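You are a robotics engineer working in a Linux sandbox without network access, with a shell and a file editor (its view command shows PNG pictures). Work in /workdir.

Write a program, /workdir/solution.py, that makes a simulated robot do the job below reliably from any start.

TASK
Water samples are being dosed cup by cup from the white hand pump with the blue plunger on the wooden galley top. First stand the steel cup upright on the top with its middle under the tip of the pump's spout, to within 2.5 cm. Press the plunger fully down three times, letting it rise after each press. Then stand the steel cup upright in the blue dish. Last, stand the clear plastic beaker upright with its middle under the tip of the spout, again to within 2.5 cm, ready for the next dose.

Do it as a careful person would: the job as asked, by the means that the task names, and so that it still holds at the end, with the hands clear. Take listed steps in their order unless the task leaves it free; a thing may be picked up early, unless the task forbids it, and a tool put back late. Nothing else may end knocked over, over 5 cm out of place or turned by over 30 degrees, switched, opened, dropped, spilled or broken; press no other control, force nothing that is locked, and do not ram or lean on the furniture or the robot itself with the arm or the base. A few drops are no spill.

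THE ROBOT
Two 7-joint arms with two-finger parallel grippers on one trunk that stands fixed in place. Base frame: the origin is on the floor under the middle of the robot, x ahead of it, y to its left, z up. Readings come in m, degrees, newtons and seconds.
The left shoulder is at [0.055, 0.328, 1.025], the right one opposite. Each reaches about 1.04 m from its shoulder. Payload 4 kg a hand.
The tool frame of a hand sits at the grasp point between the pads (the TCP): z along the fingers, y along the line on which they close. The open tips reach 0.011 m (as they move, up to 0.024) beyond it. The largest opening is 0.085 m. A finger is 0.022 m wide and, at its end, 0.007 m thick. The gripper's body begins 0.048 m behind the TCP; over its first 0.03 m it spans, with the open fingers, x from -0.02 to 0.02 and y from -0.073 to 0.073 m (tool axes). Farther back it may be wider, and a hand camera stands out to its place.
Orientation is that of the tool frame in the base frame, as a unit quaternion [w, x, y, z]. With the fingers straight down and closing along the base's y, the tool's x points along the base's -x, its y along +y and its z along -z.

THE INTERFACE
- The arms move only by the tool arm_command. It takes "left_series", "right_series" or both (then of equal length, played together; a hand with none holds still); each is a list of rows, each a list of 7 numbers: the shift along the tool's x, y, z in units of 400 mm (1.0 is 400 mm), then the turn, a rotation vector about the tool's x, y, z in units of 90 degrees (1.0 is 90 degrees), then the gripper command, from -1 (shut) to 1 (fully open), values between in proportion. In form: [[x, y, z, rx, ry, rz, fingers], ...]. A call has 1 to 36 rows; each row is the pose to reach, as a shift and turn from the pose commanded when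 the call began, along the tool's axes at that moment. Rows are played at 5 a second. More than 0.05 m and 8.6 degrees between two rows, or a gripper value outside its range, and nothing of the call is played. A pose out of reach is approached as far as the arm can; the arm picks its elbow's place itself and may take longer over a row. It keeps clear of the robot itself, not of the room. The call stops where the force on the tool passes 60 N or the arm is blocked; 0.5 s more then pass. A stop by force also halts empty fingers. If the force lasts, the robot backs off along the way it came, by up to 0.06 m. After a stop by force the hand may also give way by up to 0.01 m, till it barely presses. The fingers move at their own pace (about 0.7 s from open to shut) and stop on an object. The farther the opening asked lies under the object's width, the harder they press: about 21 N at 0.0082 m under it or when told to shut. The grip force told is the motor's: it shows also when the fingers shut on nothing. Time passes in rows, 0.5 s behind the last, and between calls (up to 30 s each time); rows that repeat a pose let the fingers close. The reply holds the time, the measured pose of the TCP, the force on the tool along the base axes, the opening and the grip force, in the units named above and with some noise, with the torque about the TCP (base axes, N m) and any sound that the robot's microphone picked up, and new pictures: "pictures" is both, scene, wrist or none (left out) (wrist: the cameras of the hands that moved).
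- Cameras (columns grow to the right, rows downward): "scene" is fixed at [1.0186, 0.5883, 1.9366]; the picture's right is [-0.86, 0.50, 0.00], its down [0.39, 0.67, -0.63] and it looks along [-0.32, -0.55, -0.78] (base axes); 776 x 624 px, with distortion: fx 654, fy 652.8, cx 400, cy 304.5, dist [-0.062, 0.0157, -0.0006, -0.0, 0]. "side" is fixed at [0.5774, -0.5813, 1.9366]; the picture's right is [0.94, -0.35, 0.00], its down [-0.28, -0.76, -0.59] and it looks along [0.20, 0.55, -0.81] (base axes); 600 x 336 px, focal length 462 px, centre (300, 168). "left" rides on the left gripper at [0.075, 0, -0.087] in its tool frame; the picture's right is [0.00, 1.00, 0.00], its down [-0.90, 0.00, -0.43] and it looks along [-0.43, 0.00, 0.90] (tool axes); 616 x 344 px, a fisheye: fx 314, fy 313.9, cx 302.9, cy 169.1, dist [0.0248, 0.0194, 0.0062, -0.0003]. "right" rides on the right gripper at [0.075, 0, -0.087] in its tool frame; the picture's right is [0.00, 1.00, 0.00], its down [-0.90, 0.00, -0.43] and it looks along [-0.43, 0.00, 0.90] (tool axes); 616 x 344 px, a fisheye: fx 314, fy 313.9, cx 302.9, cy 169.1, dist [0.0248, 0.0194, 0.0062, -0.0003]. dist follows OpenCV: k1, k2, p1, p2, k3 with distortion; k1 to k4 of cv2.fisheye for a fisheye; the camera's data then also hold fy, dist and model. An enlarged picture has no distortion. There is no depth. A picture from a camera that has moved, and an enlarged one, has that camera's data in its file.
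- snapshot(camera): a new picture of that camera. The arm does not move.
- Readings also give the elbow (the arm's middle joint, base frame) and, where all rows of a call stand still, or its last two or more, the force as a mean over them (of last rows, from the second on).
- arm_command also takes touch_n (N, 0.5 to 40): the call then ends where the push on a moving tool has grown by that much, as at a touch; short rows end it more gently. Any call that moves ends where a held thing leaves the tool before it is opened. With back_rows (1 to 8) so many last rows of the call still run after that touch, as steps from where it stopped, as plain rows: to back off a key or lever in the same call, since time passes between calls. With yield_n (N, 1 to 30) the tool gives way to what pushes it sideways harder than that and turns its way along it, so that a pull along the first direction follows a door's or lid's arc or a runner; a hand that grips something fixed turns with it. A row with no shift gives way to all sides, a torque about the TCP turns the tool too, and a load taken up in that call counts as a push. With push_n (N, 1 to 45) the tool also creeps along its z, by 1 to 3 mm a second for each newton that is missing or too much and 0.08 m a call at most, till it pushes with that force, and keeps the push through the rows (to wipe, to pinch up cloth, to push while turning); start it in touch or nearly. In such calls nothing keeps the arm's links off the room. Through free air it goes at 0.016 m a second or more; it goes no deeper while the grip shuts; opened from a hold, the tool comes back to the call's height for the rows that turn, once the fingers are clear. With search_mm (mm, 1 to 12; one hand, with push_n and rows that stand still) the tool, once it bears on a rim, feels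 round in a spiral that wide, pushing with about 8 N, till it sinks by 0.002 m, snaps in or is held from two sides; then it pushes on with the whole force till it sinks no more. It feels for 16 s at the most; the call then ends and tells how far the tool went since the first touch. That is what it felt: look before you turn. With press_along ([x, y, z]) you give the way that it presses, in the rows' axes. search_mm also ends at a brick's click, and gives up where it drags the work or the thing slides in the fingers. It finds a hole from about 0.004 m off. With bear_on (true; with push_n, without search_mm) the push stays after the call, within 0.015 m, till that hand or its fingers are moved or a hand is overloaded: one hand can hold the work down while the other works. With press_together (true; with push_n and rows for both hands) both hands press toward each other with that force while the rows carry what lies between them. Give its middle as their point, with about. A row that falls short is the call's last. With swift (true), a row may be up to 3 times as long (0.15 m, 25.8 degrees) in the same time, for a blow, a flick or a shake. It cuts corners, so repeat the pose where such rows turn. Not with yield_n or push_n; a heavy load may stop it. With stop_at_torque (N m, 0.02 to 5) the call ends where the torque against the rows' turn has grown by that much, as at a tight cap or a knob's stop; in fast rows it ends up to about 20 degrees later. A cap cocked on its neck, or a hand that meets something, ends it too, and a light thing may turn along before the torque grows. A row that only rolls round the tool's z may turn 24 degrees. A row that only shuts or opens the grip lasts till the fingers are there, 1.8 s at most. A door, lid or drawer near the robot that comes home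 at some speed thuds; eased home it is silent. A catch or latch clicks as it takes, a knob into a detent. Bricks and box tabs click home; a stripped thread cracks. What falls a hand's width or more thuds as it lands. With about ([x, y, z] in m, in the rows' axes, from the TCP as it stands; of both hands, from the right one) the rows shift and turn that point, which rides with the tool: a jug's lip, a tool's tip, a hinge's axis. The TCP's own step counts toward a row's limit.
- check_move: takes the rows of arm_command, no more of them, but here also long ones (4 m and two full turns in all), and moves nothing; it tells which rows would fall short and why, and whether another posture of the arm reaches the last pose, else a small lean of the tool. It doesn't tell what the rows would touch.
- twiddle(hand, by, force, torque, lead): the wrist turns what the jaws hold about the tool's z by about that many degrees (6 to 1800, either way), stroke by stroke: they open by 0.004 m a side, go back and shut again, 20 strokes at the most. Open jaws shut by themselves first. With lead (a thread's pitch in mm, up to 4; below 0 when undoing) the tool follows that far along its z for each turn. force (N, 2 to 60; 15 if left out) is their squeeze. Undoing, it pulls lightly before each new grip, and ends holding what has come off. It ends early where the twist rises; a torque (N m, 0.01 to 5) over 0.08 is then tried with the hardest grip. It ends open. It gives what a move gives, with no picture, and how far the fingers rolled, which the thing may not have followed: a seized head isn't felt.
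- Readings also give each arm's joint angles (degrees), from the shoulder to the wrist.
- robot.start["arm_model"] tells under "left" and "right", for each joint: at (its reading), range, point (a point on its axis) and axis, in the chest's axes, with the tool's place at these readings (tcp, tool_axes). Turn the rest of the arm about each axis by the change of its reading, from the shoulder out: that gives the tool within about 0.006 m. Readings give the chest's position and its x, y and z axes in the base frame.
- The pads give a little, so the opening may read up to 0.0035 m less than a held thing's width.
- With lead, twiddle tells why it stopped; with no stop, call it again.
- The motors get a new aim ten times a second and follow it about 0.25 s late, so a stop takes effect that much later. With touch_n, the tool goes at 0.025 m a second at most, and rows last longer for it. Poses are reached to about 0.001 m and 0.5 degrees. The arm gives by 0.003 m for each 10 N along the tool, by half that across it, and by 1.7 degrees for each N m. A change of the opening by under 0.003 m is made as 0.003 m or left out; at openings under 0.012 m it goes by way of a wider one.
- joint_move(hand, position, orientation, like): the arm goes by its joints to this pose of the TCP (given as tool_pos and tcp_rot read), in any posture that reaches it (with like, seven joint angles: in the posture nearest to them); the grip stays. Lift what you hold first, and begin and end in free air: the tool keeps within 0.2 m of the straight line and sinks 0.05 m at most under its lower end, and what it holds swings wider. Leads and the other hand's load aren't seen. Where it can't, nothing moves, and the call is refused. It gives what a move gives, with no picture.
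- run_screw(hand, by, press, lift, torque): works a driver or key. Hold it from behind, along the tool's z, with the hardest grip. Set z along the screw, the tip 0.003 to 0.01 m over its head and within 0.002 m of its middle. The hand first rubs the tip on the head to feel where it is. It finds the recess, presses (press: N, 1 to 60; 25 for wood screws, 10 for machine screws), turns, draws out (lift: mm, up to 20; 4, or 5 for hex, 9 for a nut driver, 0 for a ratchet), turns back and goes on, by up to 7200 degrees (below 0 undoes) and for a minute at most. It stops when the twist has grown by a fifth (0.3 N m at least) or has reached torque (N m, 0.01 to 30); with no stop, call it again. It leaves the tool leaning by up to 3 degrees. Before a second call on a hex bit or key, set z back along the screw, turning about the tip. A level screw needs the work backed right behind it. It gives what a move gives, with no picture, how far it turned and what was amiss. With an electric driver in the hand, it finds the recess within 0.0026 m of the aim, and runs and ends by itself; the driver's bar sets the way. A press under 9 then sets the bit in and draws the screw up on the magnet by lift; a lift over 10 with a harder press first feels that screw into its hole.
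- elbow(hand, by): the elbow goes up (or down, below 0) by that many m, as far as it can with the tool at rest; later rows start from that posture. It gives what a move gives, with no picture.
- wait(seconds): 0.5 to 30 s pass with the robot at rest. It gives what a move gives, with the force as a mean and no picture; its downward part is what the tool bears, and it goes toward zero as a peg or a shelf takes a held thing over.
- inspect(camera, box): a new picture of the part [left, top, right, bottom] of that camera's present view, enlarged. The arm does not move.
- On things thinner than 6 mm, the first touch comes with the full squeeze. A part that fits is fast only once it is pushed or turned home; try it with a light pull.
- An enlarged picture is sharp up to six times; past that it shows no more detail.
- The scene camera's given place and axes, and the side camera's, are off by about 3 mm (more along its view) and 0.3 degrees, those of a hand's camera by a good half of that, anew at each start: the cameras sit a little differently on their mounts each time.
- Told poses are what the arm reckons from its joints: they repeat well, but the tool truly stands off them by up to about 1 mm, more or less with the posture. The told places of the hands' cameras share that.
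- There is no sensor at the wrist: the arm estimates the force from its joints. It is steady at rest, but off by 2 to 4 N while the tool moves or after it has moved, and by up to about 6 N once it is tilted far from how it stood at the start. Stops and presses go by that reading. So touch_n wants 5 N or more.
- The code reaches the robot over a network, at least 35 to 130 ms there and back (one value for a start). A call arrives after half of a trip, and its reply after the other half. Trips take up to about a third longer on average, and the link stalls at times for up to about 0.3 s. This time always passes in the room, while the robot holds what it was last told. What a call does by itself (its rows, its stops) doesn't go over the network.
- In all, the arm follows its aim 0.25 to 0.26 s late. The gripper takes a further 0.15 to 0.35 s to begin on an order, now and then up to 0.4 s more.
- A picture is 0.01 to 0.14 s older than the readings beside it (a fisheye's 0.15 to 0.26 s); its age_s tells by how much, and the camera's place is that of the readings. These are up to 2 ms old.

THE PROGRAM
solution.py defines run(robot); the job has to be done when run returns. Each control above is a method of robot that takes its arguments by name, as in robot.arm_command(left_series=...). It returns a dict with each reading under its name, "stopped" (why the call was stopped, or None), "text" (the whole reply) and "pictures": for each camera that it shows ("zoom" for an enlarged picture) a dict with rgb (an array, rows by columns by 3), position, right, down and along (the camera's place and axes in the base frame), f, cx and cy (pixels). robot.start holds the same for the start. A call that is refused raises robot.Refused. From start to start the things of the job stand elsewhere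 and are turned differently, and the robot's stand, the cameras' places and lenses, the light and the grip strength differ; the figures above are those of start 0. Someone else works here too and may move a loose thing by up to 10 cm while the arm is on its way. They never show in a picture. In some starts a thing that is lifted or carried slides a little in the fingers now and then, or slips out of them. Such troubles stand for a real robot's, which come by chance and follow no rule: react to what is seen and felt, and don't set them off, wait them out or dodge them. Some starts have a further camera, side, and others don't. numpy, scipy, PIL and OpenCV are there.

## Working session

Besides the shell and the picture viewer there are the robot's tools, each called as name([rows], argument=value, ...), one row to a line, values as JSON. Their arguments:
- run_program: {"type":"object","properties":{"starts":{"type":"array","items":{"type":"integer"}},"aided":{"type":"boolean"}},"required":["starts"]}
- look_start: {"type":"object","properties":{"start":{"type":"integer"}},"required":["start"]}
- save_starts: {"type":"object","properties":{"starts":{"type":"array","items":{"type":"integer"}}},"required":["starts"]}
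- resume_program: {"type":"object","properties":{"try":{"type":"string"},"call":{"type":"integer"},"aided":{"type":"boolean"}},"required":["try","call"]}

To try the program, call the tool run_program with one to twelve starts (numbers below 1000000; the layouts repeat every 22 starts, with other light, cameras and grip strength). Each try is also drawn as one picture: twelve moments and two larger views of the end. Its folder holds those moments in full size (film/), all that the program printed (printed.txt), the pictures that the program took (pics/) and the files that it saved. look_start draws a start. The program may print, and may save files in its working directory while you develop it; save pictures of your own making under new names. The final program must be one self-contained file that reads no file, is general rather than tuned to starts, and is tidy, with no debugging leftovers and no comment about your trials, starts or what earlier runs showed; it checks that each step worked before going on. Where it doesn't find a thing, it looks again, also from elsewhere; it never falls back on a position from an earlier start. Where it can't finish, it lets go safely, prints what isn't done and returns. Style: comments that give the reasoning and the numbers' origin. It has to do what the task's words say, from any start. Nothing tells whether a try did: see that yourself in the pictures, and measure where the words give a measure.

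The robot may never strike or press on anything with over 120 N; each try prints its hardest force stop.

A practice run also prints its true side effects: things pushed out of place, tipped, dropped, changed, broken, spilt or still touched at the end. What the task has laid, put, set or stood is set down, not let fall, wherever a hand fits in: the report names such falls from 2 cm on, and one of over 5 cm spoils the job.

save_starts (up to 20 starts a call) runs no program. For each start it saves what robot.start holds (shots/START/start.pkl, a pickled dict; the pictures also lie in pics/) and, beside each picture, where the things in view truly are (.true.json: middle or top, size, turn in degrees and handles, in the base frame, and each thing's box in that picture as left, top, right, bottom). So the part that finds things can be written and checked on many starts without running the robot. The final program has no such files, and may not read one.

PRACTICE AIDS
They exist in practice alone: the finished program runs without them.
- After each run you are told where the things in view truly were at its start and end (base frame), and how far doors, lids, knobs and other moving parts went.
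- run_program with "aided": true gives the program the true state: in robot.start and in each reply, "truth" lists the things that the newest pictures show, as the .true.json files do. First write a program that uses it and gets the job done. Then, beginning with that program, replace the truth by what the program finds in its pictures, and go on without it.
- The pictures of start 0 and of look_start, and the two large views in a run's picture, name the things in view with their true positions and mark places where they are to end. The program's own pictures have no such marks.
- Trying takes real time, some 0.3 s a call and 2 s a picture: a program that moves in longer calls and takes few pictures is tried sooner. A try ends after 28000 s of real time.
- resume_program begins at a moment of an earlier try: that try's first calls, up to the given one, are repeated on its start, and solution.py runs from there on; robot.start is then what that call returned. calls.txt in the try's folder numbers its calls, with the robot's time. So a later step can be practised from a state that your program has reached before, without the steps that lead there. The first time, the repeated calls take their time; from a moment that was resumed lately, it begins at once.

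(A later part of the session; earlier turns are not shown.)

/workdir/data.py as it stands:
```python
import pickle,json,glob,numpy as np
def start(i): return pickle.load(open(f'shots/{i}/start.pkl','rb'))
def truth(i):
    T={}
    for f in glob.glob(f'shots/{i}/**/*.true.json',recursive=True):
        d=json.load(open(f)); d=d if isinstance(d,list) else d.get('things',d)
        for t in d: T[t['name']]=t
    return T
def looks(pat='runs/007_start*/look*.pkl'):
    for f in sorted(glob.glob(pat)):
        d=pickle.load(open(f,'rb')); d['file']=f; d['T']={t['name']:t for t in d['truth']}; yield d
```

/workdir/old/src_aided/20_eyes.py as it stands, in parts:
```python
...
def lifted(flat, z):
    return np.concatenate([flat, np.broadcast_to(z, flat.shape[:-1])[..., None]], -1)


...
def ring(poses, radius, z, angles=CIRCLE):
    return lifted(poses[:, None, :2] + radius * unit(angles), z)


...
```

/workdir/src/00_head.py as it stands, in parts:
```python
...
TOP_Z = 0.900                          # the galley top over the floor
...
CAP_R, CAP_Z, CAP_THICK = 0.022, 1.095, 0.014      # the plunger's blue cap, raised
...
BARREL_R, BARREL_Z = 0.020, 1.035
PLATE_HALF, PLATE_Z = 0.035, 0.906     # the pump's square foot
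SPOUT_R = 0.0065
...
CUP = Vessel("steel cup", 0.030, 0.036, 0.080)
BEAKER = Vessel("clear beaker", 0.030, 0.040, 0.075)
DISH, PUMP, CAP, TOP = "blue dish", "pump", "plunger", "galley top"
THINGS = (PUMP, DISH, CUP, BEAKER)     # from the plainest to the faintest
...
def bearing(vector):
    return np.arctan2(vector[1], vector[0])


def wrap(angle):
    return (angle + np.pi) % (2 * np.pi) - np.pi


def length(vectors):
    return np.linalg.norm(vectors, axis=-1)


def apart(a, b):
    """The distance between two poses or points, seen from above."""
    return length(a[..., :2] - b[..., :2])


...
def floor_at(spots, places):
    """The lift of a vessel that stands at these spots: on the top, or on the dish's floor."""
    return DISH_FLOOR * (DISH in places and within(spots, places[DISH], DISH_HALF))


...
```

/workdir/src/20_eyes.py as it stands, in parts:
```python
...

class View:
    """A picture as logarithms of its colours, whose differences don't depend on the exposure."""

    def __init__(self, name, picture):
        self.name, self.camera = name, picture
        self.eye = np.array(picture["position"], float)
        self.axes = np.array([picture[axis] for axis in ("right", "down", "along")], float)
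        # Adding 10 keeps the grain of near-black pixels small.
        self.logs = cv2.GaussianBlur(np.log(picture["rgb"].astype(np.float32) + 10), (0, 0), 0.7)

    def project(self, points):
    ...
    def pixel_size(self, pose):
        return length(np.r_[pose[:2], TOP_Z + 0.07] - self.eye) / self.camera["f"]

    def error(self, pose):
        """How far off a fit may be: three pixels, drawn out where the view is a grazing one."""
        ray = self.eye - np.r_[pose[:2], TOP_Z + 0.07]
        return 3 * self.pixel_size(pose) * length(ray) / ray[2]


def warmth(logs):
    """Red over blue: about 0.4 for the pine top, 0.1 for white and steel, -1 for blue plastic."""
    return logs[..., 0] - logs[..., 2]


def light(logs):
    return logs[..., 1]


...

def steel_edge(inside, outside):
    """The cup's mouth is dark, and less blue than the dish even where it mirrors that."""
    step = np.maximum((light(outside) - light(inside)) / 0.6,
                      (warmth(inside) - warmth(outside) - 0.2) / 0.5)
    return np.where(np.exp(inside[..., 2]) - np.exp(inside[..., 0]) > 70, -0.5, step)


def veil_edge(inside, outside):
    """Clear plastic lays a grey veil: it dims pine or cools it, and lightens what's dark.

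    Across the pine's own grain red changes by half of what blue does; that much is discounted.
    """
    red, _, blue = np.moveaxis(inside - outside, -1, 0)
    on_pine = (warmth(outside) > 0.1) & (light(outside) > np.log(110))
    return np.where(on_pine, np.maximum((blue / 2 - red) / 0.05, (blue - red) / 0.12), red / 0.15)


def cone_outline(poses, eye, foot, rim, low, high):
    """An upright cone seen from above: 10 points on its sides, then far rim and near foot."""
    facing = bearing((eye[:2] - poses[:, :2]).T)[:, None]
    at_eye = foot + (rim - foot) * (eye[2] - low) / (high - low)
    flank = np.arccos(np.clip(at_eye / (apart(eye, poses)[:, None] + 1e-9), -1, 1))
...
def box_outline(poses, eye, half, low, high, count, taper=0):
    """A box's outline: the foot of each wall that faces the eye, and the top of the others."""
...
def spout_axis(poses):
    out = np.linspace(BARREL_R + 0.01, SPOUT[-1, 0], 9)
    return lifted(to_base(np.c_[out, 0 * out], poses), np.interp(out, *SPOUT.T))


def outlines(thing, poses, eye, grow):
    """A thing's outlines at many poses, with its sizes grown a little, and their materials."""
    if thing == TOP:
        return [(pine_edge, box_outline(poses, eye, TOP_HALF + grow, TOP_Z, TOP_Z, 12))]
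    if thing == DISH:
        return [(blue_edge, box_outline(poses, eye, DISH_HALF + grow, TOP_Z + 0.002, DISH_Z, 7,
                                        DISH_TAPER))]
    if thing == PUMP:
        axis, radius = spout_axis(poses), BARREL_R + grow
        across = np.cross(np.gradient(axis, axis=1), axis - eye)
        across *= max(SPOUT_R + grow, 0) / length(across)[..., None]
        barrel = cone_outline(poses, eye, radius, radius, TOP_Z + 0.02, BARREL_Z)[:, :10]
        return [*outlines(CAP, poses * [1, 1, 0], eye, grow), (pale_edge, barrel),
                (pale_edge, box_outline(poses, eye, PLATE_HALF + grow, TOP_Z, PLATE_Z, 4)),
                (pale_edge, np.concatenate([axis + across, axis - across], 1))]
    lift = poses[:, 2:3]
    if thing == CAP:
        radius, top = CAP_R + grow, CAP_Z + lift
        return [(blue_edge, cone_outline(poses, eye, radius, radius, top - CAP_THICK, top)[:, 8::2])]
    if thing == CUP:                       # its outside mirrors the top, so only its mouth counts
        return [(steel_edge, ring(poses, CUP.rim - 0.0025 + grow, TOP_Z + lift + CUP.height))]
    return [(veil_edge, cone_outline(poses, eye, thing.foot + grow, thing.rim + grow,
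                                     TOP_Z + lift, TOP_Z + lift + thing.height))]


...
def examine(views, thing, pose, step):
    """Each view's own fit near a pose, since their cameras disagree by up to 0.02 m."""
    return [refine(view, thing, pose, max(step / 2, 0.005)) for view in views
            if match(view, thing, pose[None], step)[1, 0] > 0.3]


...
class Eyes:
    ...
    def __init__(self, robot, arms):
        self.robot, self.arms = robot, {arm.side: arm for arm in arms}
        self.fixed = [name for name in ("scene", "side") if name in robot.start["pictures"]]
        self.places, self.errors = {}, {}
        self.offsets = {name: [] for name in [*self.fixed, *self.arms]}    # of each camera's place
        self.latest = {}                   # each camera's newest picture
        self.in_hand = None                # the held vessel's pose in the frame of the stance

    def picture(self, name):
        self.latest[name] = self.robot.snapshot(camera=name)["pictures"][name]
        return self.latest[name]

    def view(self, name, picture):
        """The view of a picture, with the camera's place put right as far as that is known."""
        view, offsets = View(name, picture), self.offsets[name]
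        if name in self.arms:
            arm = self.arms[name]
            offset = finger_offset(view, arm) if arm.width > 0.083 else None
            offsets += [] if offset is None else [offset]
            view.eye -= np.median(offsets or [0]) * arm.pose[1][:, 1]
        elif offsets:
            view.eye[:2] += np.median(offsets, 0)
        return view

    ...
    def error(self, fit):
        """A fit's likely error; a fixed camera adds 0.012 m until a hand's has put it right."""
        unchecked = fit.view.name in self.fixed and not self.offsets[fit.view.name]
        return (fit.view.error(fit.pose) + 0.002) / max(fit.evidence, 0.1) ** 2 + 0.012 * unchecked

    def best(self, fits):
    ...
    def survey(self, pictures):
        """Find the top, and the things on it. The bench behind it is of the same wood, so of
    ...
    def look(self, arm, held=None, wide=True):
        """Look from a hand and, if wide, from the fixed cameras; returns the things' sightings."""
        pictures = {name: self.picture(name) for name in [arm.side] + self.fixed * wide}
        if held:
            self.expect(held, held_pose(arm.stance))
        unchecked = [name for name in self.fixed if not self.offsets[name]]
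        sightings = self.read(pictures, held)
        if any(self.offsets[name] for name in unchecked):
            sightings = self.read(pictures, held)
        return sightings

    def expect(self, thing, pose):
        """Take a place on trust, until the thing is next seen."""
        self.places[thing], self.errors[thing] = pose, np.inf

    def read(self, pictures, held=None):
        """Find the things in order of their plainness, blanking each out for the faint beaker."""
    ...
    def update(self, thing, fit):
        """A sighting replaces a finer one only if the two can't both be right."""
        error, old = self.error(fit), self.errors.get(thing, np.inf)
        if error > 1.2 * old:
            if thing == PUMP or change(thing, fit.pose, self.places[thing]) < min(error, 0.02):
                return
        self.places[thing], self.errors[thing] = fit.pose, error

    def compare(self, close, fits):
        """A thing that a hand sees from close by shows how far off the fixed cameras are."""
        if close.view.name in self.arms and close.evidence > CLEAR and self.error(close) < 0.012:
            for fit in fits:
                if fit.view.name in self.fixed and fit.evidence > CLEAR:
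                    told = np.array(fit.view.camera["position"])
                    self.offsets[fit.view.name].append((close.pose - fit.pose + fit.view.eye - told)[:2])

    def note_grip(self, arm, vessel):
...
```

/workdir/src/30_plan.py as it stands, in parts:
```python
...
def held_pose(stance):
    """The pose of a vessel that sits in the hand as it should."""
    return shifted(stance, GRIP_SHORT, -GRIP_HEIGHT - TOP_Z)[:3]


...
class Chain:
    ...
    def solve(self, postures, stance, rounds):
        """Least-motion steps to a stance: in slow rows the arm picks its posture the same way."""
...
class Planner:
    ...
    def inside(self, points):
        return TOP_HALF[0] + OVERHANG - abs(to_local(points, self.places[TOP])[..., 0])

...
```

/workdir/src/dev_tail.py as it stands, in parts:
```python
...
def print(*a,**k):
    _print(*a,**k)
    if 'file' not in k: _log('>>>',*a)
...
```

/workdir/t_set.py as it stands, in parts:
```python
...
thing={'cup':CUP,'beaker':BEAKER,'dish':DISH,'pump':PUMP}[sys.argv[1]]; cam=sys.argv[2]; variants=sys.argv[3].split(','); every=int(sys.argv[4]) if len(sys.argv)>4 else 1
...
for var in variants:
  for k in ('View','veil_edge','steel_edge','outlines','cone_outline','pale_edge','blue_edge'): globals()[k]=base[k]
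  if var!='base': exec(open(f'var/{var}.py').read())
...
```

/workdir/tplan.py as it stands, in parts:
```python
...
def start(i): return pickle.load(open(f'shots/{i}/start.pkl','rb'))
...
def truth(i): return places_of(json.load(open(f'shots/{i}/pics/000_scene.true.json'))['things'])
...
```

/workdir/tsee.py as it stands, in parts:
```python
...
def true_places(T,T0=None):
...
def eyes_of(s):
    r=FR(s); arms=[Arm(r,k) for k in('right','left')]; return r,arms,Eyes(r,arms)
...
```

View /workdir/v/a.png

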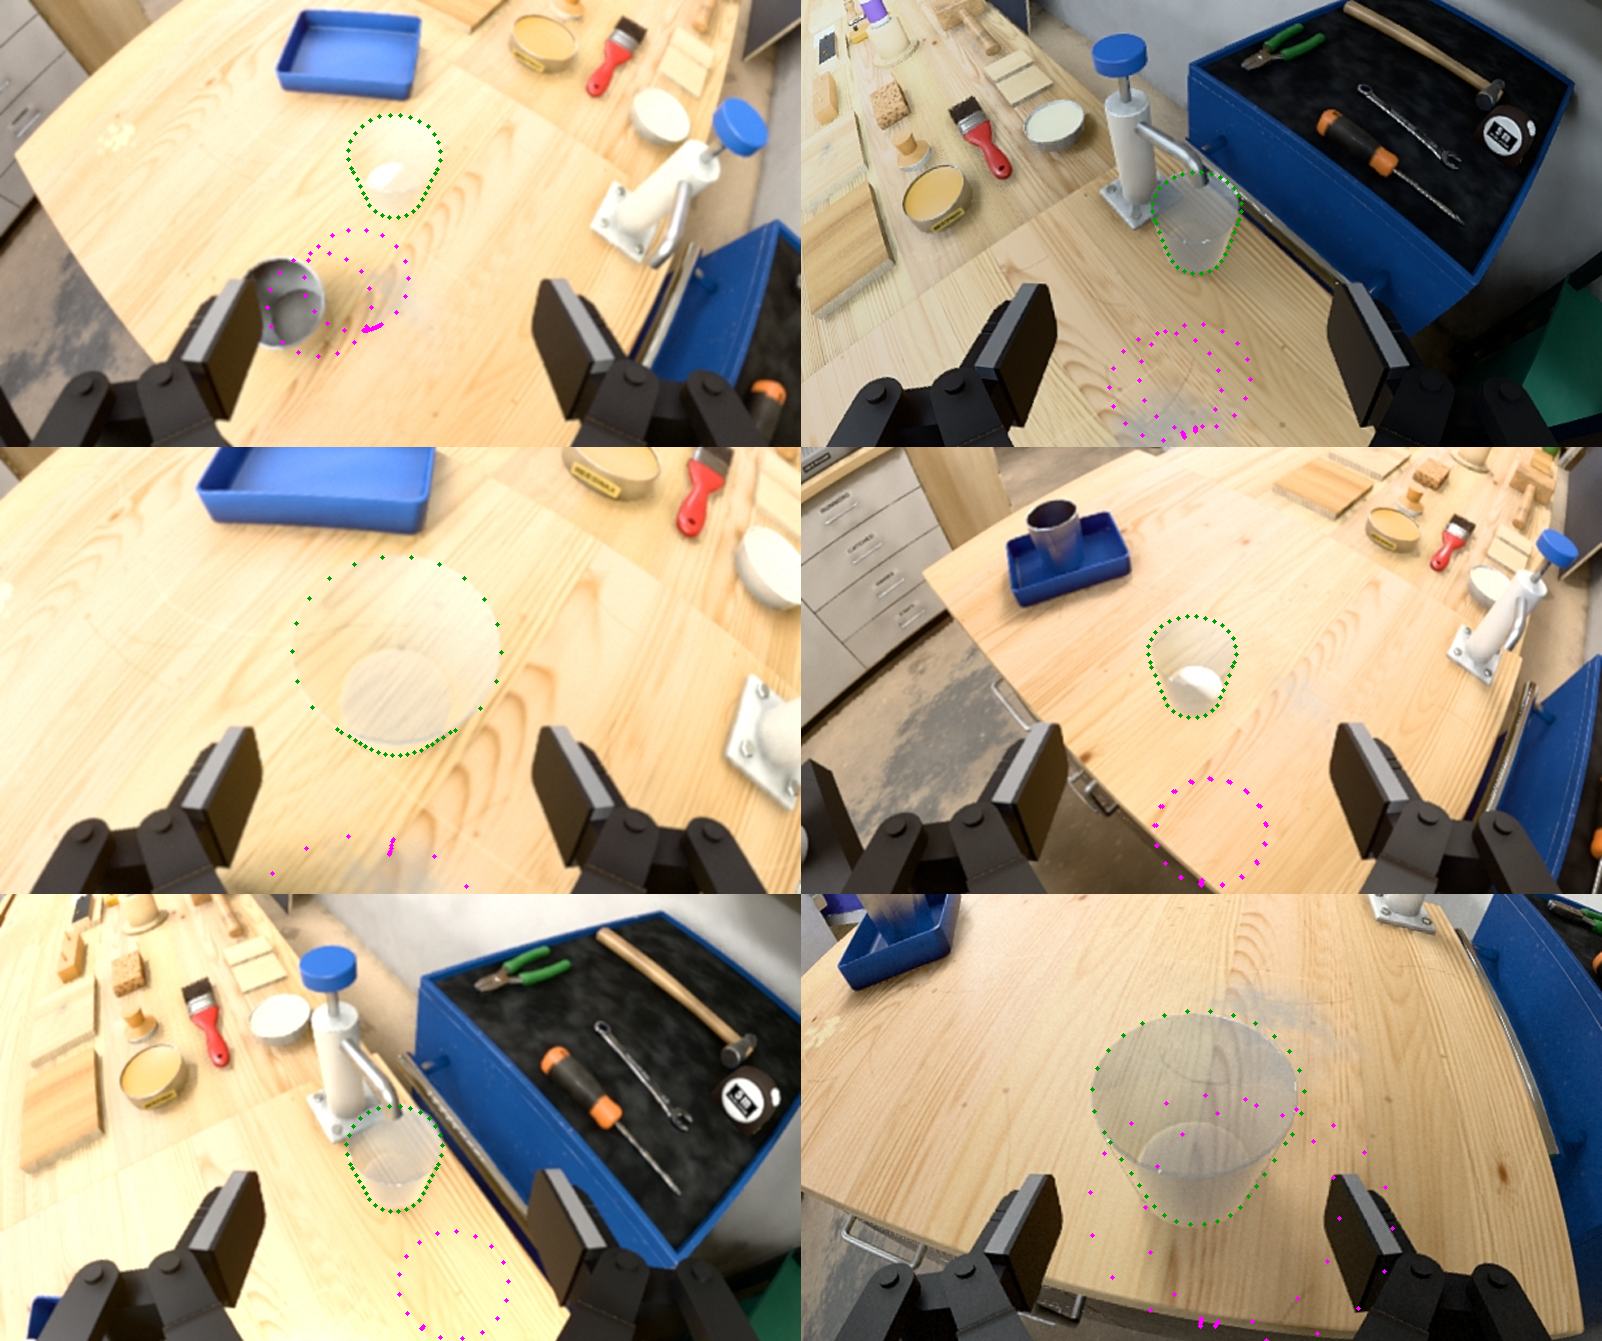

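```bash
cd /workdir; cp src/20_eyes.py old/20_eyes_v1.py; python - <<'E'
import re
s=open('src/20_eyes.py').read()
old=open('old/20_eyes_v1.py').read()
# the old versions, as a variant to compare with
def fn(src,name):
    m=re.search(r'^def '+name+r'\(.*?(?=^def |^# |^[A-Z_]+ = )',src,re.S|re.M); return m.group(0)
open('var/old.py','w').write(''.join(fn(old,n) for n in ('steel_edge','veil_edge','cone_outline','outlines')))
s=s.replace(fn(s,'steel_edge'),'''def steel_edge(inside, outside):
    """The cup's mouth is dark or else grey: cooler than the pine, and less blue than the dish."""
    step = np.maximum((light(outside) - light(inside)) / 0.6,
                      (abs(warmth(outside) - warmth(inside)) - 0.13) / 0.35)
    return np.where(np.exp(inside[..., 2]) - np.exp(inside[..., 0]) > 70, -0.5, step)


''')
s=s.replace(fn(s,'veil_edge'),'''def veil_edge(inside, outside):
    """Clear plastic lays a grey veil: it dims pine or cools it, and lightens what's dark.

    Across the pine's own grain red changes by half of what blue does; that much is discounted.
    Where a bright picture clips the red, the green has to show the dimming.
    """
    red, green, blue = np.moveaxis(inside - outside, -1, 0)
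    step = np.maximum((blue / 2 - red) / 0.05, (blue - red) / 0.12)
    on_pine = (warmth(outside) > 0.1) & (light(outside) > np.log(100 + PEDESTAL))
    return np.where(outside[..., 0] > np.log(248 + PEDESTAL), np.maximum(step, -green / 0.05),
                    np.where(on_pine, step, red / 0.15))


''')
s=s.replace(fn(s,'cone_outline'),'''def cone_outline(poses, eye, foot, rim, low, high, count):
    """An upright cone's outline: its near foot, sides and far rim, in evenly spaced points."""
    facing, away = bearing((eye[:2] - poses[:, :2]).T)[:, None], apart(eye, poses)[:, None] + 1e-9
    at_eye = foot + (rim - foot) * (eye[2] - low) / (high - low)
    flank = np.arccos(np.clip(at_eye / away, -1, 1))           # where the sides are, from the front
    side = (high - low) * np.sin(flank) * away / np.hypot(away, eye[2] - low) + 1e-9
    steps = np.linspace(-1, 1, 2 * count + 1)[1::2]
    along = abs(steps) * (flank * foot + side + (np.pi - flank) * rim) - flank * foot
    share = np.clip(along / side, 0, 1)
    angle = flank + np.minimum(along, 0) / foot + np.maximum(along - side, 0) / rim
    return ring(poses, (foot + share * (rim - foot))[..., None], low + share * (high - low),
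                facing + np.sign(steps) * angle)


def tube_outline(axis, eye, radius):
    across = np.cross(np.gradient(axis, axis=1), axis - eye)
    across *= max(radius, 0) / length(across)[..., None]
    return np.concatenate([axis + across, axis - across], 1)


''')
s=s.replace('''        axis, radius = spout_axis(poses), BARREL_R + grow
        across = np.cross(np.gradient(axis, axis=1), axis - eye)
        across *= max(SPOUT_R + grow, 0) / length(across)[..., None]
        barrel = cone_outline(poses, eye, radius, radius, TOP_Z + 0.02, BARREL_Z)[:, :10]
        return [*outlines(CAP, poses * [1, 1, 0], eye, grow), (pale_edge, barrel),
                (pale_edge, box_outline(poses, eye, PLATE_HALF + grow, TOP_Z, PLATE_Z, 4)),
                (pale_edge, np.concatenate([axis + across, axis - across], 1))]
''','''        barrel = lifted(np.repeat(poses[:, None, :2], 5, 1), np.linspace(0.93, BARREL_Z - 0.01, 5))
        return [*outlines(CAP, poses * [1, 1, 0], eye, grow),
                (pale_edge, box_outline(poses, eye, PLATE_HALF + grow, TOP_Z, PLATE_Z, 4)),
                (pale_edge, tube_outline(barrel, eye, BARREL_R + grow)),
                (pale_edge, tube_outline(spout_axis(poses), eye, SPOUT_R + grow))]
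''')
s=s.replace("top - CAP_THICK, top)[:, 8::2])]","top - CAP_THICK, top, 14))]")
s=s.replace("TOP_Z + lift, TOP_Z + lift + thing.height))]","TOP_Z + lift, TOP_Z + lift + thing.height, 40))]")
s=s.replace('''class View:
''','''PEDESTAL = 10          # added to each colour, it keeps the grain of near-black pixels small


class View:
''').replace('''        # Adding 10 keeps the grain of near-black pixels small.
        self.logs = cv2.GaussianBlur(np.log(picture["rgb"].astype(np.float32) + 10), (0, 0), 0.7)
''','''        logs = np.log(picture["rgb"].astype(np.float32) + PEDESTAL)
        self.logs = cv2.GaussianBlur(logs, (0, 0), 0.7)
''')
open('src/20_eyes.py','w').write(s)
E
export OMP_NUM_THREADS=1; (python t_set.py cup hand base,old; python t_set.py cup scene base,old 2; python t_set.py pump hand base,old 2) > /tmp/c.txt 2>&1 & python t_set.py beaker hand base,old; python t_set.py beaker scene base,old;python t_set.py beaker side base,old; wait; cat /tmp/c.txt
```

```text
base 139 rating pct [0.36 0.39 0.44 0.57] err [1.6 3.2 4.7 5.2] false [0.06 0.16 0.22 0.26] margin [0.2  0.25 0.34 0.53]
     013_start111/look043 [0.64 0.39 2.78 0.2  0.  ]
     013_start116/look044 [0.6  0.36 1.62 0.11 0.51]
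     007_start3/look027 [0.73 0.38 0.72 0.01 0.16]
     007_start2/look035 [ 0.6   0.38  1.75 -1.    0.11]
     012_start4/look037 [0.73 0.47 0.37 0.22 0.  ]
     007_start0/look035 [0.64 0.4  2.13 0.06 0.37]
old 139 rating pct [-0.1  -0.02  0.35  0.52] err [ 1.7  3.8 17.1 21.8] false [0.13 0.31 0.37 0.41] margin [-0.19 -0.16  0.12  0.37]
     013_start117/look034 [ 0.25 -0.1  21.81  0.08  0.54]
     013_start117/look033 [ 0.28 -0.07 13.24  0.12  0.47]
     013_start117/look030 [ 0.3  -0.05 21.25  0.06  0.48]
     013_start117/look038 [ 0.4   0.05 17.25  0.23  0.57]
     013_start117/look041 [ 0.33 -0.02 14.65  0.11  0.63]
     013_start117/look032 [0.42 0.07 1.62 0.23 0.63]
base 49 rating pct [0.39 0.42 0.47 0.6 ] err [ 6.2 11.4 15.5 15.8] false [0.2  0.3  0.32 0.35] margin [0.13 0.16 0.23 0.36]
     013_start116/look053 [0.7  0.45 4.54 0.32 0.  ]
     007_start9/look033 [0.6  0.39 6.19 0.23 0.17]
     013_start111/look043 [0.75 0.48 7.92 0.3  0.12]
     013_start116/look013 [0.89 0.54 4.9  0.35 0.  ]
     007_start2/look033 [0.68 0.44 4.19 0.24 0.01]
     013_start112/look034 [0.65 0.42 3.67 0.18 0.  ]
old 49 rating pct [0.4  0.43 0.47 0.6 ] err [ 5.9 12.5 16.6 16.6] false [0.18 0.31 0.36 0.38] margin [0.1  0.1  0.25 0.4 ]
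     007_start2/look033 [0.7  0.45 4.58 0.36 0.01]
     007_start2/look041 [0.72 0.44 4.41 0.34 0.01]
     013_start116/look053 [0.67 0.43 8.1  0.31 0.  ]
     013_start112/look034 [0.67 0.43 3.41 0.27 0.  ]
     013_start113/look045 [0.72 0.47 0.79 0.23 0.1 ]
     007_start9/look033 [0.61 0.4  7.4  0.15 0.17]
base 22 rating pct [0.48 0.48 0.54 0.65] err [ 4.5  9.4 12.9 13.3] false [0.24 0.3  0.35 0.35] margin [0.2  0.22 0.27 0.35]
     013_start117/look051 [0.75 0.48 4.53 0.28 0.  ]
     012_start5/look060 [0.75 0.49 3.58 0.24 0.  ]
     013_start112/look012 [ 0.82  0.54 12.26  0.27  0.01]
     013_start113/look045 [0.9  0.58 4.45 0.3  0.14]
     012_start4/look001 [1.   0.65 5.39 0.35 0.1 ]
     013_start112/look001 [ 0.82  0.54 13.29  0.23  0.01]
old 22 rating pct [0.49 0.49 0.52 0.63] err [ 5.1 10.7 13.4 13.7] false [0.25 0.32 0.34 0.34] margin [0.14 0.19 0.27 0.35]
     013_start117/look051 [0.77 0.49 4.35 0.34 0.  ]
     012_start5/look060 [0.78 0.51 3.92 0.26 0.  ]
     013_start112/look001 [ 0.81  0.52 13.68  0.26  0.01]
     013_start112/look012 [ 0.81  0.52 12.94  0.24  0.01]
     013_start111/look043 [0.84 0.54 7.18 0.23 0.08]
     012_start5/look007 [0.96 0.61 0.81 0.29 0.  ]
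base 203 rating pct [0.25 0.35 0.43 0.53] err [1.5 3.3 4.3 4.9] false [0.05 0.14 0.24 0.29] margin [0.13 0.23 0.34 0.48]
     013_start116/look013 [0.47 0.25 4.21 0.13 0.55]
     007_start9/look007 [0.63 0.28 2.13 0.12 0.23]
     013_start111/look020 [0.69 0.34 1.39 0.06 0.  ]
     007_start1/look018 [0.69 0.34 0.62 0.08 0.  ]
     007_start1/look007 [0.7  0.35 1.71 0.11 0.  ]
     007_start1/look025 [ 0.71  0.36  0.73 -0.06  0.29]
old 202 rating pct [-0.08  0.23  0.34  0.48] err [ 1.4  3.2  5.  21.1] false [0.01 0.1  0.17 0.24] margin [-0.07  0.15  0.3   0.45]
     013_start111/look020 [ 0.27 -0.08 20.14 -0.02  0.  ]
     013_start112/look015 [ 0.32 -0.03 21.09  0.04  0.05]
     013_start111/look018 [ 0.39  0.04 18.68 -0.03  0.  ]
     013_start111/look017 [0.44 0.09 1.96 0.07 0.  ]
     007_start3/look001 [ 0.58  0.23  6.14 -0.01  0.45]
     013_start111/look021 [0.6  0.25 0.08 0.08 0.  ]
base 30 rating pct [0.21 0.29 0.44 0.58] err [ 5.3 10.4 11.9 12.2] false [0.16 0.27 0.28 0.28] margin [0.02 0.12 0.28 0.43]
     007_start9/look007 [0.56 0.21 8.41 0.2  0.17]
     013_start117/look009 [0.82 0.47 3.47 0.28 0.11]
     013_start113/look009 [0.7  0.35 3.85 0.06 0.09]
     007_start7/look007 [0.86 0.51 6.43 0.28 0.02]
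     012_start5/look017 [ 0.76  0.41 11.64  0.1   0.  ]
     013_start111/look009 [0.91 0.56 1.44 0.27 0.12]
old 30 rating pct [0.21 0.22 0.35 0.56] err [ 5.4 10.6 13.3 13.4] false [0.13 0.2  0.23 0.26] margin [0.07 0.08 0.26 0.43]
     007_start9/look007 [0.56 0.21 8.37 0.14 0.17]
     013_start113/look009 [0.57 0.22 1.7  0.14 0.09]
     012_start5/look017 [ 0.6   0.25 10.52  0.07  0.  ]
     012_start5/look046 [ 0.71  0.36 13.4   0.06  0.  ]
     013_start117/look009 [0.82 0.47 3.24 0.2  0.11]
     013_start116/look044 [0.77 0.42 8.07 0.04 0.  ]
base 35 rating pct [-0.12 -0.09  0.03  0.15] err [ 7.3 17.4 21.2 24. ] false [0.08 0.18 0.26 0.26] margin [-0.16 -0.15 -0.11  0.07]
     013_start117/look008 [ 0.1  -0.12  1.7   0.01  0.27]
     007_start9/look020 [ 0.15 -0.08 11.61  0.01  0.  ]
     007_start11/look020 [ 0.18 -0.03 17.99  0.08  0.  ]
     012_start4/look008 [ 0.35  0.1  10.27  0.26  0.  ]
     007_start0/look019 [ 0.36  0.11 14.61  0.25  0.06]
     013_start113/look015 [0.26 0.03 0.97 0.11 0.28]
old 33 rating pct [-0.14 -0.11  0.03  0.16] err [ 9.5 16.  19.  19.9] false [0.08 0.15 0.24 0.25] margin [-0.14 -0.13 -0.12  0.05]
     013_start117/look008 [ 0.08 -0.14  2.09 -0.01  0.27]
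     007_start9/look020 [ 0.13 -0.1  11.6   0.02  0.  ]
     007_start2/look020 [ 0.12 -0.09 15.83  0.03  0.03]
     012_start4/look008 [0.35 0.09 9.97 0.24 0.  ]
     012_start5/look059 [0.25 0.03 4.06 0.03 0.01]
     007_start0/look019 [ 0.36  0.12 14.49  0.23  0.06]
```

```bash
cd /workdir; cat > t_off.py <<'E'
exec(open('tsee.py').read())
import pickle
KEY={str(k):k for k in (TOP,PUMP,DISH,CUP,BEAKER)}
for r in sys.argv[1:]:
  print(r)
  import glob
  fs=sorted(glob.glob(f'runs/{r}/look*.pkl'))
  for f in (fs[0],fs[-1]):
    d=pickle.load(open(f,'rb')); P={KEY[k]:v for k,v in d['places'].items()}
    if d.get('truth'): 
        n=int(r.split('start')[1]); P.update(true_places({t['name']:t for t in d['truth']},truth(n)))
    for th in THINGS:
        o=[]
        for cam,p in d['pics'].items():
            F=examine([View(cam,p)],th,P[th],0.01)
            if F: o.append(f'{cam} {((F[0].pose-P[th])[:2]*1000).round()} {F[0].evidence:.2f}')
        print('  ',str(th)[-4:],P[th][:2],*o)
E
python t_off.py 013_start111 013_start112 012_start4 012_start5
```

```text
013_start111
   pump [ 0.469 -0.887] right [-1. -9.] 0.50 scene [-2. -6.] 0.73 side [ -7. -20.] 0.79
   dish [ 0.623 -0.235] scene [-2. -6.] 0.83 side [-8. -5.] 0.93
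    cup [ 0.496 -0.61 ] right [-2. -3.] 0.77 scene [-2. -6.] 0.99 side [ -7. -13.] 1.00
   aker [ 0.259 -0.684] right [-2. -1.] 0.99 scene [-2. -5.] 1.00 side [ -9. -17.] 0.66
   pump [ 0.468 -0.895] right [1. 0.] 0.76 scene [-2.  2.] 0.62 side [ -5. -14.] 0.82
   dish [ 0.618 -0.223] scene [  3. -19.] 0.77 side [ -3. -18.] 0.94
    cup [ 0.617 -0.223] scene [ 4. -6.] 0.97 side [-1. -6.] 0.95
   aker [ 0.401 -0.828] right [ -2. -11.] 0.51 scene [ 8. -1.] 0.84 side [ -2. -11.] 1.00
013_start112
   pump [0.892 0.466] left [2. 7.] 0.77 scene [2. 3.] 0.70 side [14. -2.] 0.79
   dish [0.527 0.609] left [-4.  4.] 0.43 scene [2. 3.] 0.99 side [5. 5.] 1.00
    cup [0.664 0.305] left [-2.  5.] 0.75 scene [2. 3.] 0.98 side [10.  1.] 1.00
   aker [0.77  0.573] left [1. 7.] 1.00 scene [2. 3.] 1.00 side [ 4. 10.] 0.88
   pump [0.892 0.466] left [-1.  2.] 0.78 scene [2. 2.] 0.67 side [14. -3.] 0.81
   dish [0.524 0.609] left [-2.  2.] 0.35 scene [5. 2.] 0.90 side [7. 6.] 0.92
    cup [0.526 0.611] left [-3.  2.] 0.80 scene [2. 0.] 0.91 side [7. 0.] 0.96
   aker [0.824 0.39 ] left [-0.  3.] 0.95 scene [3. 2.] 0.89 side [9. 5.] 1.00
012_start4
   pump [ 0.96 -0.3 ] right [3. 3.] 0.63 scene [3. 5.] 0.82 side [  4. -11.] 0.77
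   dish [0.831 0.244] right [-1. -1.] 0.48 scene [7. 3.] 1.00 side [ 4. -1.] 1.00
    cup [0.916 0.032] right [0. 2.] 0.93 scene [4. 3.] 0.99 side [ 4. -4.] 1.00
   aker [ 0.613 -0.128] scene [8. 5.] 1.00 side [-1. -5.] 1.00
   pump [ 0.96 -0.3 ] right [-1.  1.] 0.79 scene [2. 5.] 0.82 side [  5. -10.] 0.80
   dish [0.831 0.244] scene [7. 3.] 1.00 side [ 4. -0.] 0.93
    cup [0.837 0.248] scene [3. 2.] 0.95 side [ 2. -5.] 0.92
   aker [ 0.86  -0.295] right [2. 3.] 0.83 scene [4. 4.] 1.00 side [  2. -13.] 1.00
012_start5
   pump [ 0.96 -0.3 ] right [-1. -2.] 0.75 scene [-7. -9.] 0.75 side [-1.  6.] 0.66
   dish [ 0.926 -0.034] right [-4. -2.] 0.66 scene [-5. -7.] 0.95 side [-1.  1.] 0.95
    cup [0.724 0.036] right [-1.  1.] 0.83 scene [-7. -8.] 0.92 side [0. 1.] 1.00
   aker [ 0.751 -0.306] right [-2. -1.] 1.00 scene [ -9. -13.] 1.00 side [1. 2.] 1.00
   pump [ 0.96 -0.3 ] right [-1. -2.] 0.81 scene [ -8. -12.] 0.65 side [1. 7.] 0.58
   dish [ 0.926 -0.034] right [-2.  4.] 0.44 scene [-4. -7.] 0.97 side [-1.  4.] 0.70
    cup [ 0.928 -0.031] right [0. 2.] 0.98 scene [-4. -6.] 0.80 side [ 0. -3.] 1.00
   aker [ 0.859 -0.3  ] right [-1. -1.] 0.91 scene [-7. -8.] 0.95 side [4. 2.] 0.94
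```

```bash
cd /workdir; python - <<'E'
s=open('src/20_eyes.py').read()
def rep(a,b):
    global s
    assert s.count(a)==1,(s.count(a),a); s=s.replace(a,b)
rep('''        self.offsets = {name: [] for name in [*self.fixed, *self.arms]}    # of each camera's place
''','''        self.offsets = {name: [] for name in self.arms}        # of each hand camera's place
        self.landmarks = {name: {} for name in self.fixed}     # points, and the rays to them
''')
rep('''        view, offsets = View(name, picture), self.offsets[name]
        if name in self.arms:
            arm = self.arms[name]
''','''        view = View(name, picture)
        if name in self.arms:
            arm, offsets = self.arms[name], self.offsets[name]
''')
rep('''        elif offsets:
            view.eye[:2] += np.median(offsets, 0)
''','''        else:
            view.eye = resect(view, self.landmarks[name].values())
''')
rep('''        """A fit's likely error; a fixed camera adds 0.012 m until a hand's has put it right."""
        unchecked = fit.view.name in self.fixed and not self.offsets[fit.view.name]
        return (fit.view.error(fit.pose) + 0.002) / max(fit.evidence, 0.1) ** 2 + 0.012 * unchecked
''','''        """A fit's likely error. A fixed camera adds 2 % of the way from its nearest landmark."""
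        error = (fit.view.error(fit.pose) + 0.002) / max(fit.evidence, 0.1) ** 2
        if fit.view.name in self.fixed:
            landmarks = self.landmarks[fit.view.name].values()
            error += 0.02 * min([0.6] + [apart(point, fit.pose) for point, _ in landmarks])
        return error
''')
rep('''        unchecked = [name for name in self.fixed if not self.offsets[name]]
        sightings = self.read(pictures, held)
        if any(self.offsets[name] for name in unchecked):
''','''        count = sum(map(len, self.landmarks.values()))
        sightings = self.read(pictures, held)
        if sum(map(len, self.landmarks.values())) > count:
''')
rep('''        """A thing that a hand sees from close by shows how far off the fixed cameras are."""''',
'''        """A thing that a hand sees from close by is a landmark for the fixed cameras."""''')
rep('''                    told = np.array(fit.view.camera["position"])
                    self.offsets[fit.view.name].append((close.pose - fit.pose + fit.view.eye - told)[:2])
''','''                    ray = middle(fit.pose) - fit.view.eye
                    patch = tuple(np.round(close.pose[:2] / 0.08))     # one for each patch will do
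                    self.landmarks[fit.view.name][patch] = middle(close.pose), ray / length(ray)
''')
rep('''length(np.r_[pose[:2], TOP_Z + 0.07] - self.eye) /''','''length(middle(pose) - self.eye) /''')
rep('''self.eye - np.r_[pose[:2], TOP_Z + 0.07]''','''self.eye - middle(pose)''')
rep('''PEDESTAL = 10 ''','''PEDESTAL = 10 ''')
rep('''def warmth(logs):''','''def middle(pose):
    """A point at about the height of the things' outlines."""
    return np.r_[pose[:2], TOP_Z + 0.07]


def resect(view, landmarks):
    """Where a fixed camera really is, by least squares: its rays miss the landmarks by some
    0.003 m, and its told place is off by some 0.008 m across its view and 0.02 m along it."""
    along = np.outer(view.axes[2], view.axes[2])
    terms = [((np.eye(3) - along) / 0.008 ** 2 + along / 0.02 ** 2, view.eye)]
    terms += [((np.eye(3) - np.outer(ray, ray)) / 0.003 ** 2, point) for point, ray in landmarks]
    return np.linalg.solve(sum(weight for weight, _ in terms),
                           sum(weight @ point for weight, point in terms))


def warmth(logs):''')
open('src/20_eyes.py','w').write(s)
E
grep -n "middle" src/*.py | head -40
```

```text
src/20_eyes.py:45:        return length(middle(pose) - self.eye) / self.camera["f"]
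src/20_eyes.py:49:        ray = self.eye - middle(pose)
src/20_eyes.py:53:def middle(pose):
src/20_eyes.py:266:        # Poses within the slack of the true one score alike, so take the middle of the plateau.
src/20_eyes.py:432:                    ray = middle(fit.pose) - fit.view.eye
src/20_eyes.py:434:                    self.landmarks[fit.view.name][patch] = middle(close.pose), ray / length(ray)
src/30_plan.py:289:        for middle in [start + change / 2, *bends]:
src/30_plan.py:290:            cost = 2 * (apart(start, middle) + apart(middle, stand))
src/30_plan.py:292:                stances, extra = self.profile(arm, vessel, start, middle, stand)
src/30_plan.py:296:    def profile(self, arm, vessel, start, middle, stand):
src/30_plan.py:298:        path = densify([start, middle, stand])
src/30_plan.py:310:            if level[step] != level[step - 1] or apart(path[step], middle) < 1e-6:
src/30_plan.py:341:        for middle in ((now + posture) / 2, raised):
src/30_plan.py:342:            line = np.vstack([np.linspace(now, middle, 15), np.linspace(middle, posture, 15)])
src/30_plan.py:347:                return [middle, posture]
src/30_plan.py:481:    """The stance at which the lower edge of the shut fingertips touches the cap's middle."""
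```

save_starts(starts=[110,111,112,113,116,117])

```text
shots/110: start.pkl, pics/000_scene.true.json, pics/000_right.true.json, pics/000_left.true.json, pics/000_side.true.json
shots/111: start.pkl, pics/000_scene.true.json, pics/000_right.true.json, pics/000_left.true.json, pics/000_side.true.json
shots/112: start.pkl, pics/000_scene.true.json, pics/000_right.true.json, pics/000_left.true.json, pics/000_side.true.json
shots/113: start.pkl, pics/000_scene.true.json, pics/000_right.true.json, pics/000_left.true.json, pics/000_side.true.json
shots/116: start.pkl, pics/000_scene.true.json, pics/000_right.true.json, pics/000_left.true.json, pics/000_side.true.json
shots/117: start.pkl, pics/000_scene.true.json, pics/000_right.true.json, pics/000_left.true.json, pics/000_side.true.json
```

```bash
cd /workdir; sed -i 's/middle(pose)/waist(pose)/; s/middle(fit.pose)/waist(fit.pose)/; s/middle(close.pose)/waist(close.pose)/' src/20_eyes.py; cat > t_replay.py <<'E'
# replay the looks of dev runs; errors against truth (aided) or the start's truth (pump, dish)
exec(open('tsee.py').read())
import pickle,glob
BY={'steel cup':CUP,'clear beaker':BEAKER,'mixing beaker':BEAKER}
verbose='-v' in sys.argv; noside='-n' in sys.argv
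for run in [a for a in sys.argv[1:] if a[0]!='-']:
    i=int(run.split('start')[1]); s=dict(start(i)); T0=truth(i); T=dict(T0)
    ds=[pickle.load(open(f,'rb')) for f in sorted(glob.glob(f'runs/{run}/look*.pkl'))]
    if noside or not any('side' in d['pics'] for d in ds): s['pictures']={k:v for k,v in s['pictures'].items() if k!='side'}
    r,arms,E=eyes_of(s); E.survey(s['pictures']); A={a.side:a for a in arms}; was=None; err={t:[] for t in THINGS}; missed=[]; slid=[]
    for n,d in enumerate(ds,1):
        aided=bool(d.get('truth'))
        if aided: T.update({t['name']:t for t in d['truth']})
        P=true_places(T); a=A[d['side']]; a.pose,a.width,a.posture,a.stance=d['pose'],d['width'],d['posture'],d['stance']
        if not aided:
            for v in (CUP,BEAKER): P[v]=d['places'][v.name]
        held=BY.get(d["held"]); r.pics=d["pics"]; E.latest.update(r.pics); t=time.time()
        if was and not held and a.width>0.083: E.expect(was,np.r_[held_pose(last)[:2],floor_at(held_pose(last),E.places)])
        if not held and a.width>0.083:
            for v in (CUP,BEAKER):
                if apart(a.stance,P[v])<0.14 and abs(wrap(bearing(P[v][:2]-a.stance[:2])-a.stance[3]))<0.15: E.expect(v,E.places[v]); aim=v
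        S=E.look(a,held,wide='scene' in d['pics'])
        if held: last=a.stance
        was=held; o=[]
        for th in THINGS:
            if th==held: o.append(f'{str(th)[-4:]} held      '); continue
            e=apart(E.places[th],P[th])*1000; f=S.get(th); err[th].append(e)
            if not f and E.errors[th]==np.inf: missed.append(n)
            o.append(f'{str(th)[-4:]} {e:4.1f} '+(f'{f.view.name[:2]}{f.evidence:.2f}' if f else '  -   ')+('!!!' if e>12 else ''))
        if verbose: print(i,n,'z%.2f w%2.0f'%(a.stance[2],a.width*1000),' '.join(o),'%.1fs'%(time.time()-t),flush=True)
    print(run,' '.join(f'{str(t)[-4:]} {np.median(e):.1f}/{np.max(e):.1f}@{np.argmax(e)+1}' for t,e in err.items()),'missed',missed,{k:len(v) for k,v in E.landmarks.items()},flush=True)
E
export OMP_NUM_THREADS=1; python t_replay.py $(cd runs; ls -d 007_* | grep -v 007_start8) > /tmp/r1.txt 2>&1 & time python t_replay.py $(cd runs; ls -d 012_* 013_*); wait; cat /tmp/r1.txt
```

```text
012_start4 pump 2.9/4.4@11 dish 3.9/4.3@10  cup 2.6/3.0@16 aker 3.4/6.6@1 missed [] {'scene': 4, 'side': 4}
012_start5 pump 2.6/5.6@36 dish 1.5/2.7@7  cup 1.4/3.6@30 aker 1.8/3.1@48 missed [] {'scene': 6, 'side': 6}
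013_start110 pump 5.0/5.9@1 dish 3.6/4.5@4  cup 1.2/2.4@16 aker 2.1/3.1@33 missed [] {'scene': 6, 'side': 6}
013_start111 pump 2.3/8.5@35 dish 2.0/3.4@9  cup 0.5/4.0@1 aker 0.1/1.4@38 missed [] {'scene': 5, 'side': 5}
013_start112 pump 0.7/4.3@27 dish 0.7/2.4@25  cup 0.3/2.6@13 aker 0.8/3.1@5 missed [] {'scene': 5, 'side': 5}
013_start113 pump 5.9/6.8@9 dish 8.2/8.8@18  cup 0.6/2.2@5 aker 1.7/2.5@24 missed [] {'scene': 5, 'side': 5}
013_start116 pump 3.9/3.9@13 dish 4.0/4.7@45  cup 0.5/4.5@10 aker 2.5/3.2@33 missed [] {'scene': 7, 'side': 7}
013_start117 pump 4.7/7.0@34 dish 4.3/5.1@22  cup 0.2/3.3@12 aker 3.0/77.0@38 missed [] {'scene': 5, 'side': 5}
007_start0 pump 2.6/3.5@1 dish 2.2/4.0@36  cup 3.0/4.2@23 aker 2.6/3.9@29 missed [31] {'scene': 5}
007_start1 pump 2.1/2.4@1 dish 2.1/2.9@25  cup 0.8/1.5@20 aker 3.3/3.3@1 missed [] {'scene': 5}
007_start10 pump 3.4/4.5@15 dish 0.7/1.2@1  cup 1.7/2.9@1 aker 1.0/2.1@8 missed [] {'scene': 6}
007_start11 pump 1.6/1.8@9 dish 3.0/3.1@12  cup 1.7/3.0@15 aker 4.5/4.5@2 missed [] {'scene': 5}
007_start12 pump 6.3/12.0@1 dish 6.4/6.4@1  cup 3.5/6.8@21 aker 6.7/8.9@1 missed [21] {'scene': 5}
007_start2 pump 2.8/3.9@34 dish 1.3/3.4@42  cup 2.1/4.9@20 aker 0.7/3.5@27 missed [37] {'scene': 5}
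007_start3 pump 3.4/5.0@1 dish 3.9/4.1@18  cup 2.0/4.6@2 aker 4.5/121.8@29 missed [] {'scene': 4}
007_start4 pump 2.3/3.6@15 dish 3.4/4.0@15  cup 2.3/3.4@27 aker 2.8/11.5@38 missed [33, 37] {'scene': 6}
007_start5 pump 1.9/4.3@1 dish 3.3/5.0@6  cup 1.7/2.8@1 aker 5.3/11.8@35 missed [26, 34] {'scene': 6}
007_start6 pump 3.2/5.5@26 dish 2.7/3.9@9  cup 2.9/3.7@28 aker 0.6/3.6@33 missed [] {'scene': 6}
007_start7 pump 1.8/2.6@1 dish 1.7/3.2@42  cup 0.9/3.1@30 aker 1.3/2.7@46 missed [11, 19, 37] {'scene': 5}
007_start9 pump 2.1/3.5@18 dish 3.5/4.4@1  cup 1.3/2.9@9 aker 2.1/2.8@27 missed [] {'scene': 6}
real	2m33.221s
user	2m29.345s
sys	0m1.987s
```

```bash
cd /workdir; export OMP_NUM_THREADS=1; python t_replay.py -v 007_start3 | sed -n 24,34p & python t_replay.py -v 007_start7 | sed -n '9,12p;17,20p;35,38p' > /tmp/r1.txt; wait; cat /tmp/r1.txt; python t_replay.py -v 007_start4 | sed -n '30,42p' & python t_replay.py -v 007_start5 | sed -n '24,39p' > /tmp/r1.txt; wait; cat /tmp/r1.txt
```

```text
3 24 z1.01 w69 pump  3.5   -    dish  3.9   -     cup held       aker  5.1   -    0.3s
3 25 z0.99 w85 pump  3.5   -    dish  3.9   -     cup  4.1 ri0.98 aker  5.1   -    0.4s
3 26 z1.16 w85 pump  4.5 sc0.69 dish  1.4 ri0.73  cup  2.9 ri0.78 aker  2.0 sc1.00 1.5s
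3 27 z1.16 w85 pump  2.9 ri0.84 dish  1.4 sc0.65  cup  4.1 ri0.89 aker  1.8 ri0.91 1.2s
3 28 z0.98 w85 pump  2.9   -    dish  1.4   -     cup  4.1   -    aker  0.7 ri0.72 0.4s
3 29 z0.95 w85 pump  2.9   -    dish  1.4   -     cup  4.1   -    aker 121.8 ri0.68!!! 0.4s
3 30 z0.97 w77 pump  2.9   -    dish  1.4   -     cup  4.1   -    aker held       0.3s
3 31 z0.96 w77 pump  2.9 ri0.34 dish  1.4   -     cup  4.1   -    aker held       0.3s
3 32 z0.96 w77 pump  2.9 ri0.35 dish  1.4   -     cup  4.1   -    aker held       0.3s
3 33 z0.99 w85 pump  2.9 ri0.43 dish  1.4   -     cup  4.1   -    aker  1.0 ri0.68 0.4s
3 34 z1.16 w85 pump  3.0 ri0.71 dish  1.4 sc0.64  cup  4.1 sc1.00 aker  1.8 ri0.68 0.6s
7 9 z1.16 w85 pump  1.4 ri0.69 dish  1.8 sc1.00  cup  0.4 ri0.89 aker  0.4 ri1.00 0.5s
7 10 z0.98 w85 pump  1.4 ri0.44 dish  1.8   -     cup  1.0 ri0.78 aker  0.4   -    0.4s
7 11 z0.95 w85 pump  1.4 ri0.40 dish  1.8   -     cup  1.0   -    aker  0.4   -    0.4s
7 12 z0.97 w68 pump  1.4 ri0.33 dish  1.8   -     cup held       aker  0.4   -    0.4s
7 17 z1.16 w85 pump  1.3 ri0.67 dish  1.8 sc1.00  cup  0.5 ri0.84 aker  0.7 ri1.00 0.6s
7 18 z0.98 w85 pump  1.3 ri0.40 dish  1.8   -     cup  1.4 ri0.81 aker  0.7   -    0.4s
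7 19 z0.95 w85 pump  1.3 ri0.41 dish  1.8   -     cup  1.4   -    aker  0.7   -    0.4s
7 20 z0.97 w68 pump  1.3   -    dish  1.8   -     cup held       aker  0.7   -    0.4s
7 35 z1.16 w85 pump  1.9 ri0.86 dish  1.3 sc1.00  cup  0.7 ri0.83 aker  1.6 sc1.00 1.1s
7 36 z0.98 w85 pump  1.9   -    dish  1.3   -     cup  0.9 ri0.91 aker  1.6   -    0.3s
7 37 z0.95 w85 pump  1.9   -    dish  1.3   -     cup  0.9   -    aker  1.6   -    0.4s
7 38 z1.01 w68 pump  1.9   -    dish  1.3   -     cup held       aker  1.6 ri0.70 0.3s
4 30 z1.16 w85 pump  2.3 sc0.82 dish  1.5 sc0.94  cup  2.2 sc0.85 aker  1.9 ri0.79 0.3s
4 31 z1.16 w85 pump  2.3 sc0.82 dish  1.5 sc0.94  cup  1.5 ri0.95 aker  2.8 ri0.68 0.3s
4 32 z0.98 w85 pump  2.3   -    dish  1.5   -     cup  3.1 ri0.98 aker  3.4 ri0.63 0.4s
4 33 z0.95 w85 pump  2.3   -    dish  1.5   -     cup  3.4 ri0.98 aker  3.4   -    0.4s
4 34 z1.16 w85 pump  2.9 ri0.78 dish  1.5 sc0.94  cup  3.4 sc0.88 aker  5.4 ri0.76 0.5s
4 35 z1.16 w85 pump  2.7 ri0.77 dish  1.5 sc0.94  cup  3.4 ri0.98 aker  3.1 ri0.72 0.5s
4 36 z0.98 w85 pump  2.7   -    dish  1.5   -     cup  3.4 ri0.57 aker  6.0 ri0.63 0.4s
4 37 z0.95 w85 pump  2.7   -    dish  1.5 ri0.45  cup  3.4   -    aker  6.0   -    0.4s
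4 38 z0.97 w72 pump  2.7   -    dish  1.5   -     cup  3.4   -    aker held       0.3s
4 39 z0.96 w72 pump  2.7 ri0.33 dish  1.5   -     cup  3.4   -    aker held       0.3s
4 40 z0.96 w72 pump  2.7 ri0.38 dish  1.5   -     cup  3.4   -    aker held       0.2s
4 41 z0.98 w85 pump  2.7 ri0.41 dish  1.5   -     cup  3.4   -    aker 11.5 ri0.56 0.3s
4 42 z1.16 w85 pump  3.1 ri0.72 dish  1.5 sc0.94  cup  3.4 sc0.89 aker  7.5 ri0.54 0.7s
5 24 z1.16 w85 pump  1.9 sc0.73 dish  3.3 sc0.98  cup  0.7 ri0.86 aker  5.3 sc0.68 0.2s
5 25 z1.00 w85 pump  1.9 ri0.39 dish  3.3 ri0.49  cup  1.2 ri0.77 aker  5.3   -    0.4s
5 26 z0.95 w85 pump  1.9   -    dish  3.3   -     cup  1.2   -    aker  5.3   -    0.5s
5 27 z1.01 w67 pump  1.9   -    dish  3.3 ri0.52  cup held       aker  5.3   -    0.4s
5 28 z1.01 w66 pump  1.9   -    dish  3.3   -     cup held       aker  5.3   -    0.3s
5 29 z1.01 w66 pump  1.9   -    dish  3.3   -     cup held       aker  5.3   -    0.3s
5 30 z0.99 w85 pump  1.9   -    dish  1.8 ri0.70  cup  1.8 ri0.82 aker  5.3   -    0.4s
5 31 z1.16 w85 pump  1.9 sc0.74 dish  2.3 ri0.87  cup  1.7 ri0.85 aker  5.3   -    0.3s
5 32 z1.16 w85 pump  1.9 sc0.74 dish  2.5 sc0.99  cup  1.7 sc0.80 aker  7.9 ri0.83 0.8s
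5 33 z0.98 w85 pump  1.9   -    dish  2.5   -     cup  1.7 ri0.39 aker 10.3 ri0.74 0.4s
5 34 z0.95 w85 pump  1.9   -    dish  2.5   -     cup  1.7   -    aker 10.3   -    0.4s
5 35 z0.97 w73 pump  1.9 ri0.29 dish  2.5   -     cup  1.7   -    aker held       0.3s
5 36 z0.96 w73 pump  1.9 ri0.33 dish  2.5   -     cup  1.7   -    aker held       0.3s
5 37 z0.96 w73 pump  1.9   -    dish  2.5   -     cup  1.7   -    aker held       0.3s
5 38 z0.98 w85 pump  1.9   -    dish  2.5   -     cup  1.7   -    aker  6.6 ri0.43 0.4s
5 39 z1.16 w85 pump  2.4 ri0.85 dish  0.7 sc0.96  cup  1.0 ri0.99 aker 11.8 ri0.66 0.8s
```

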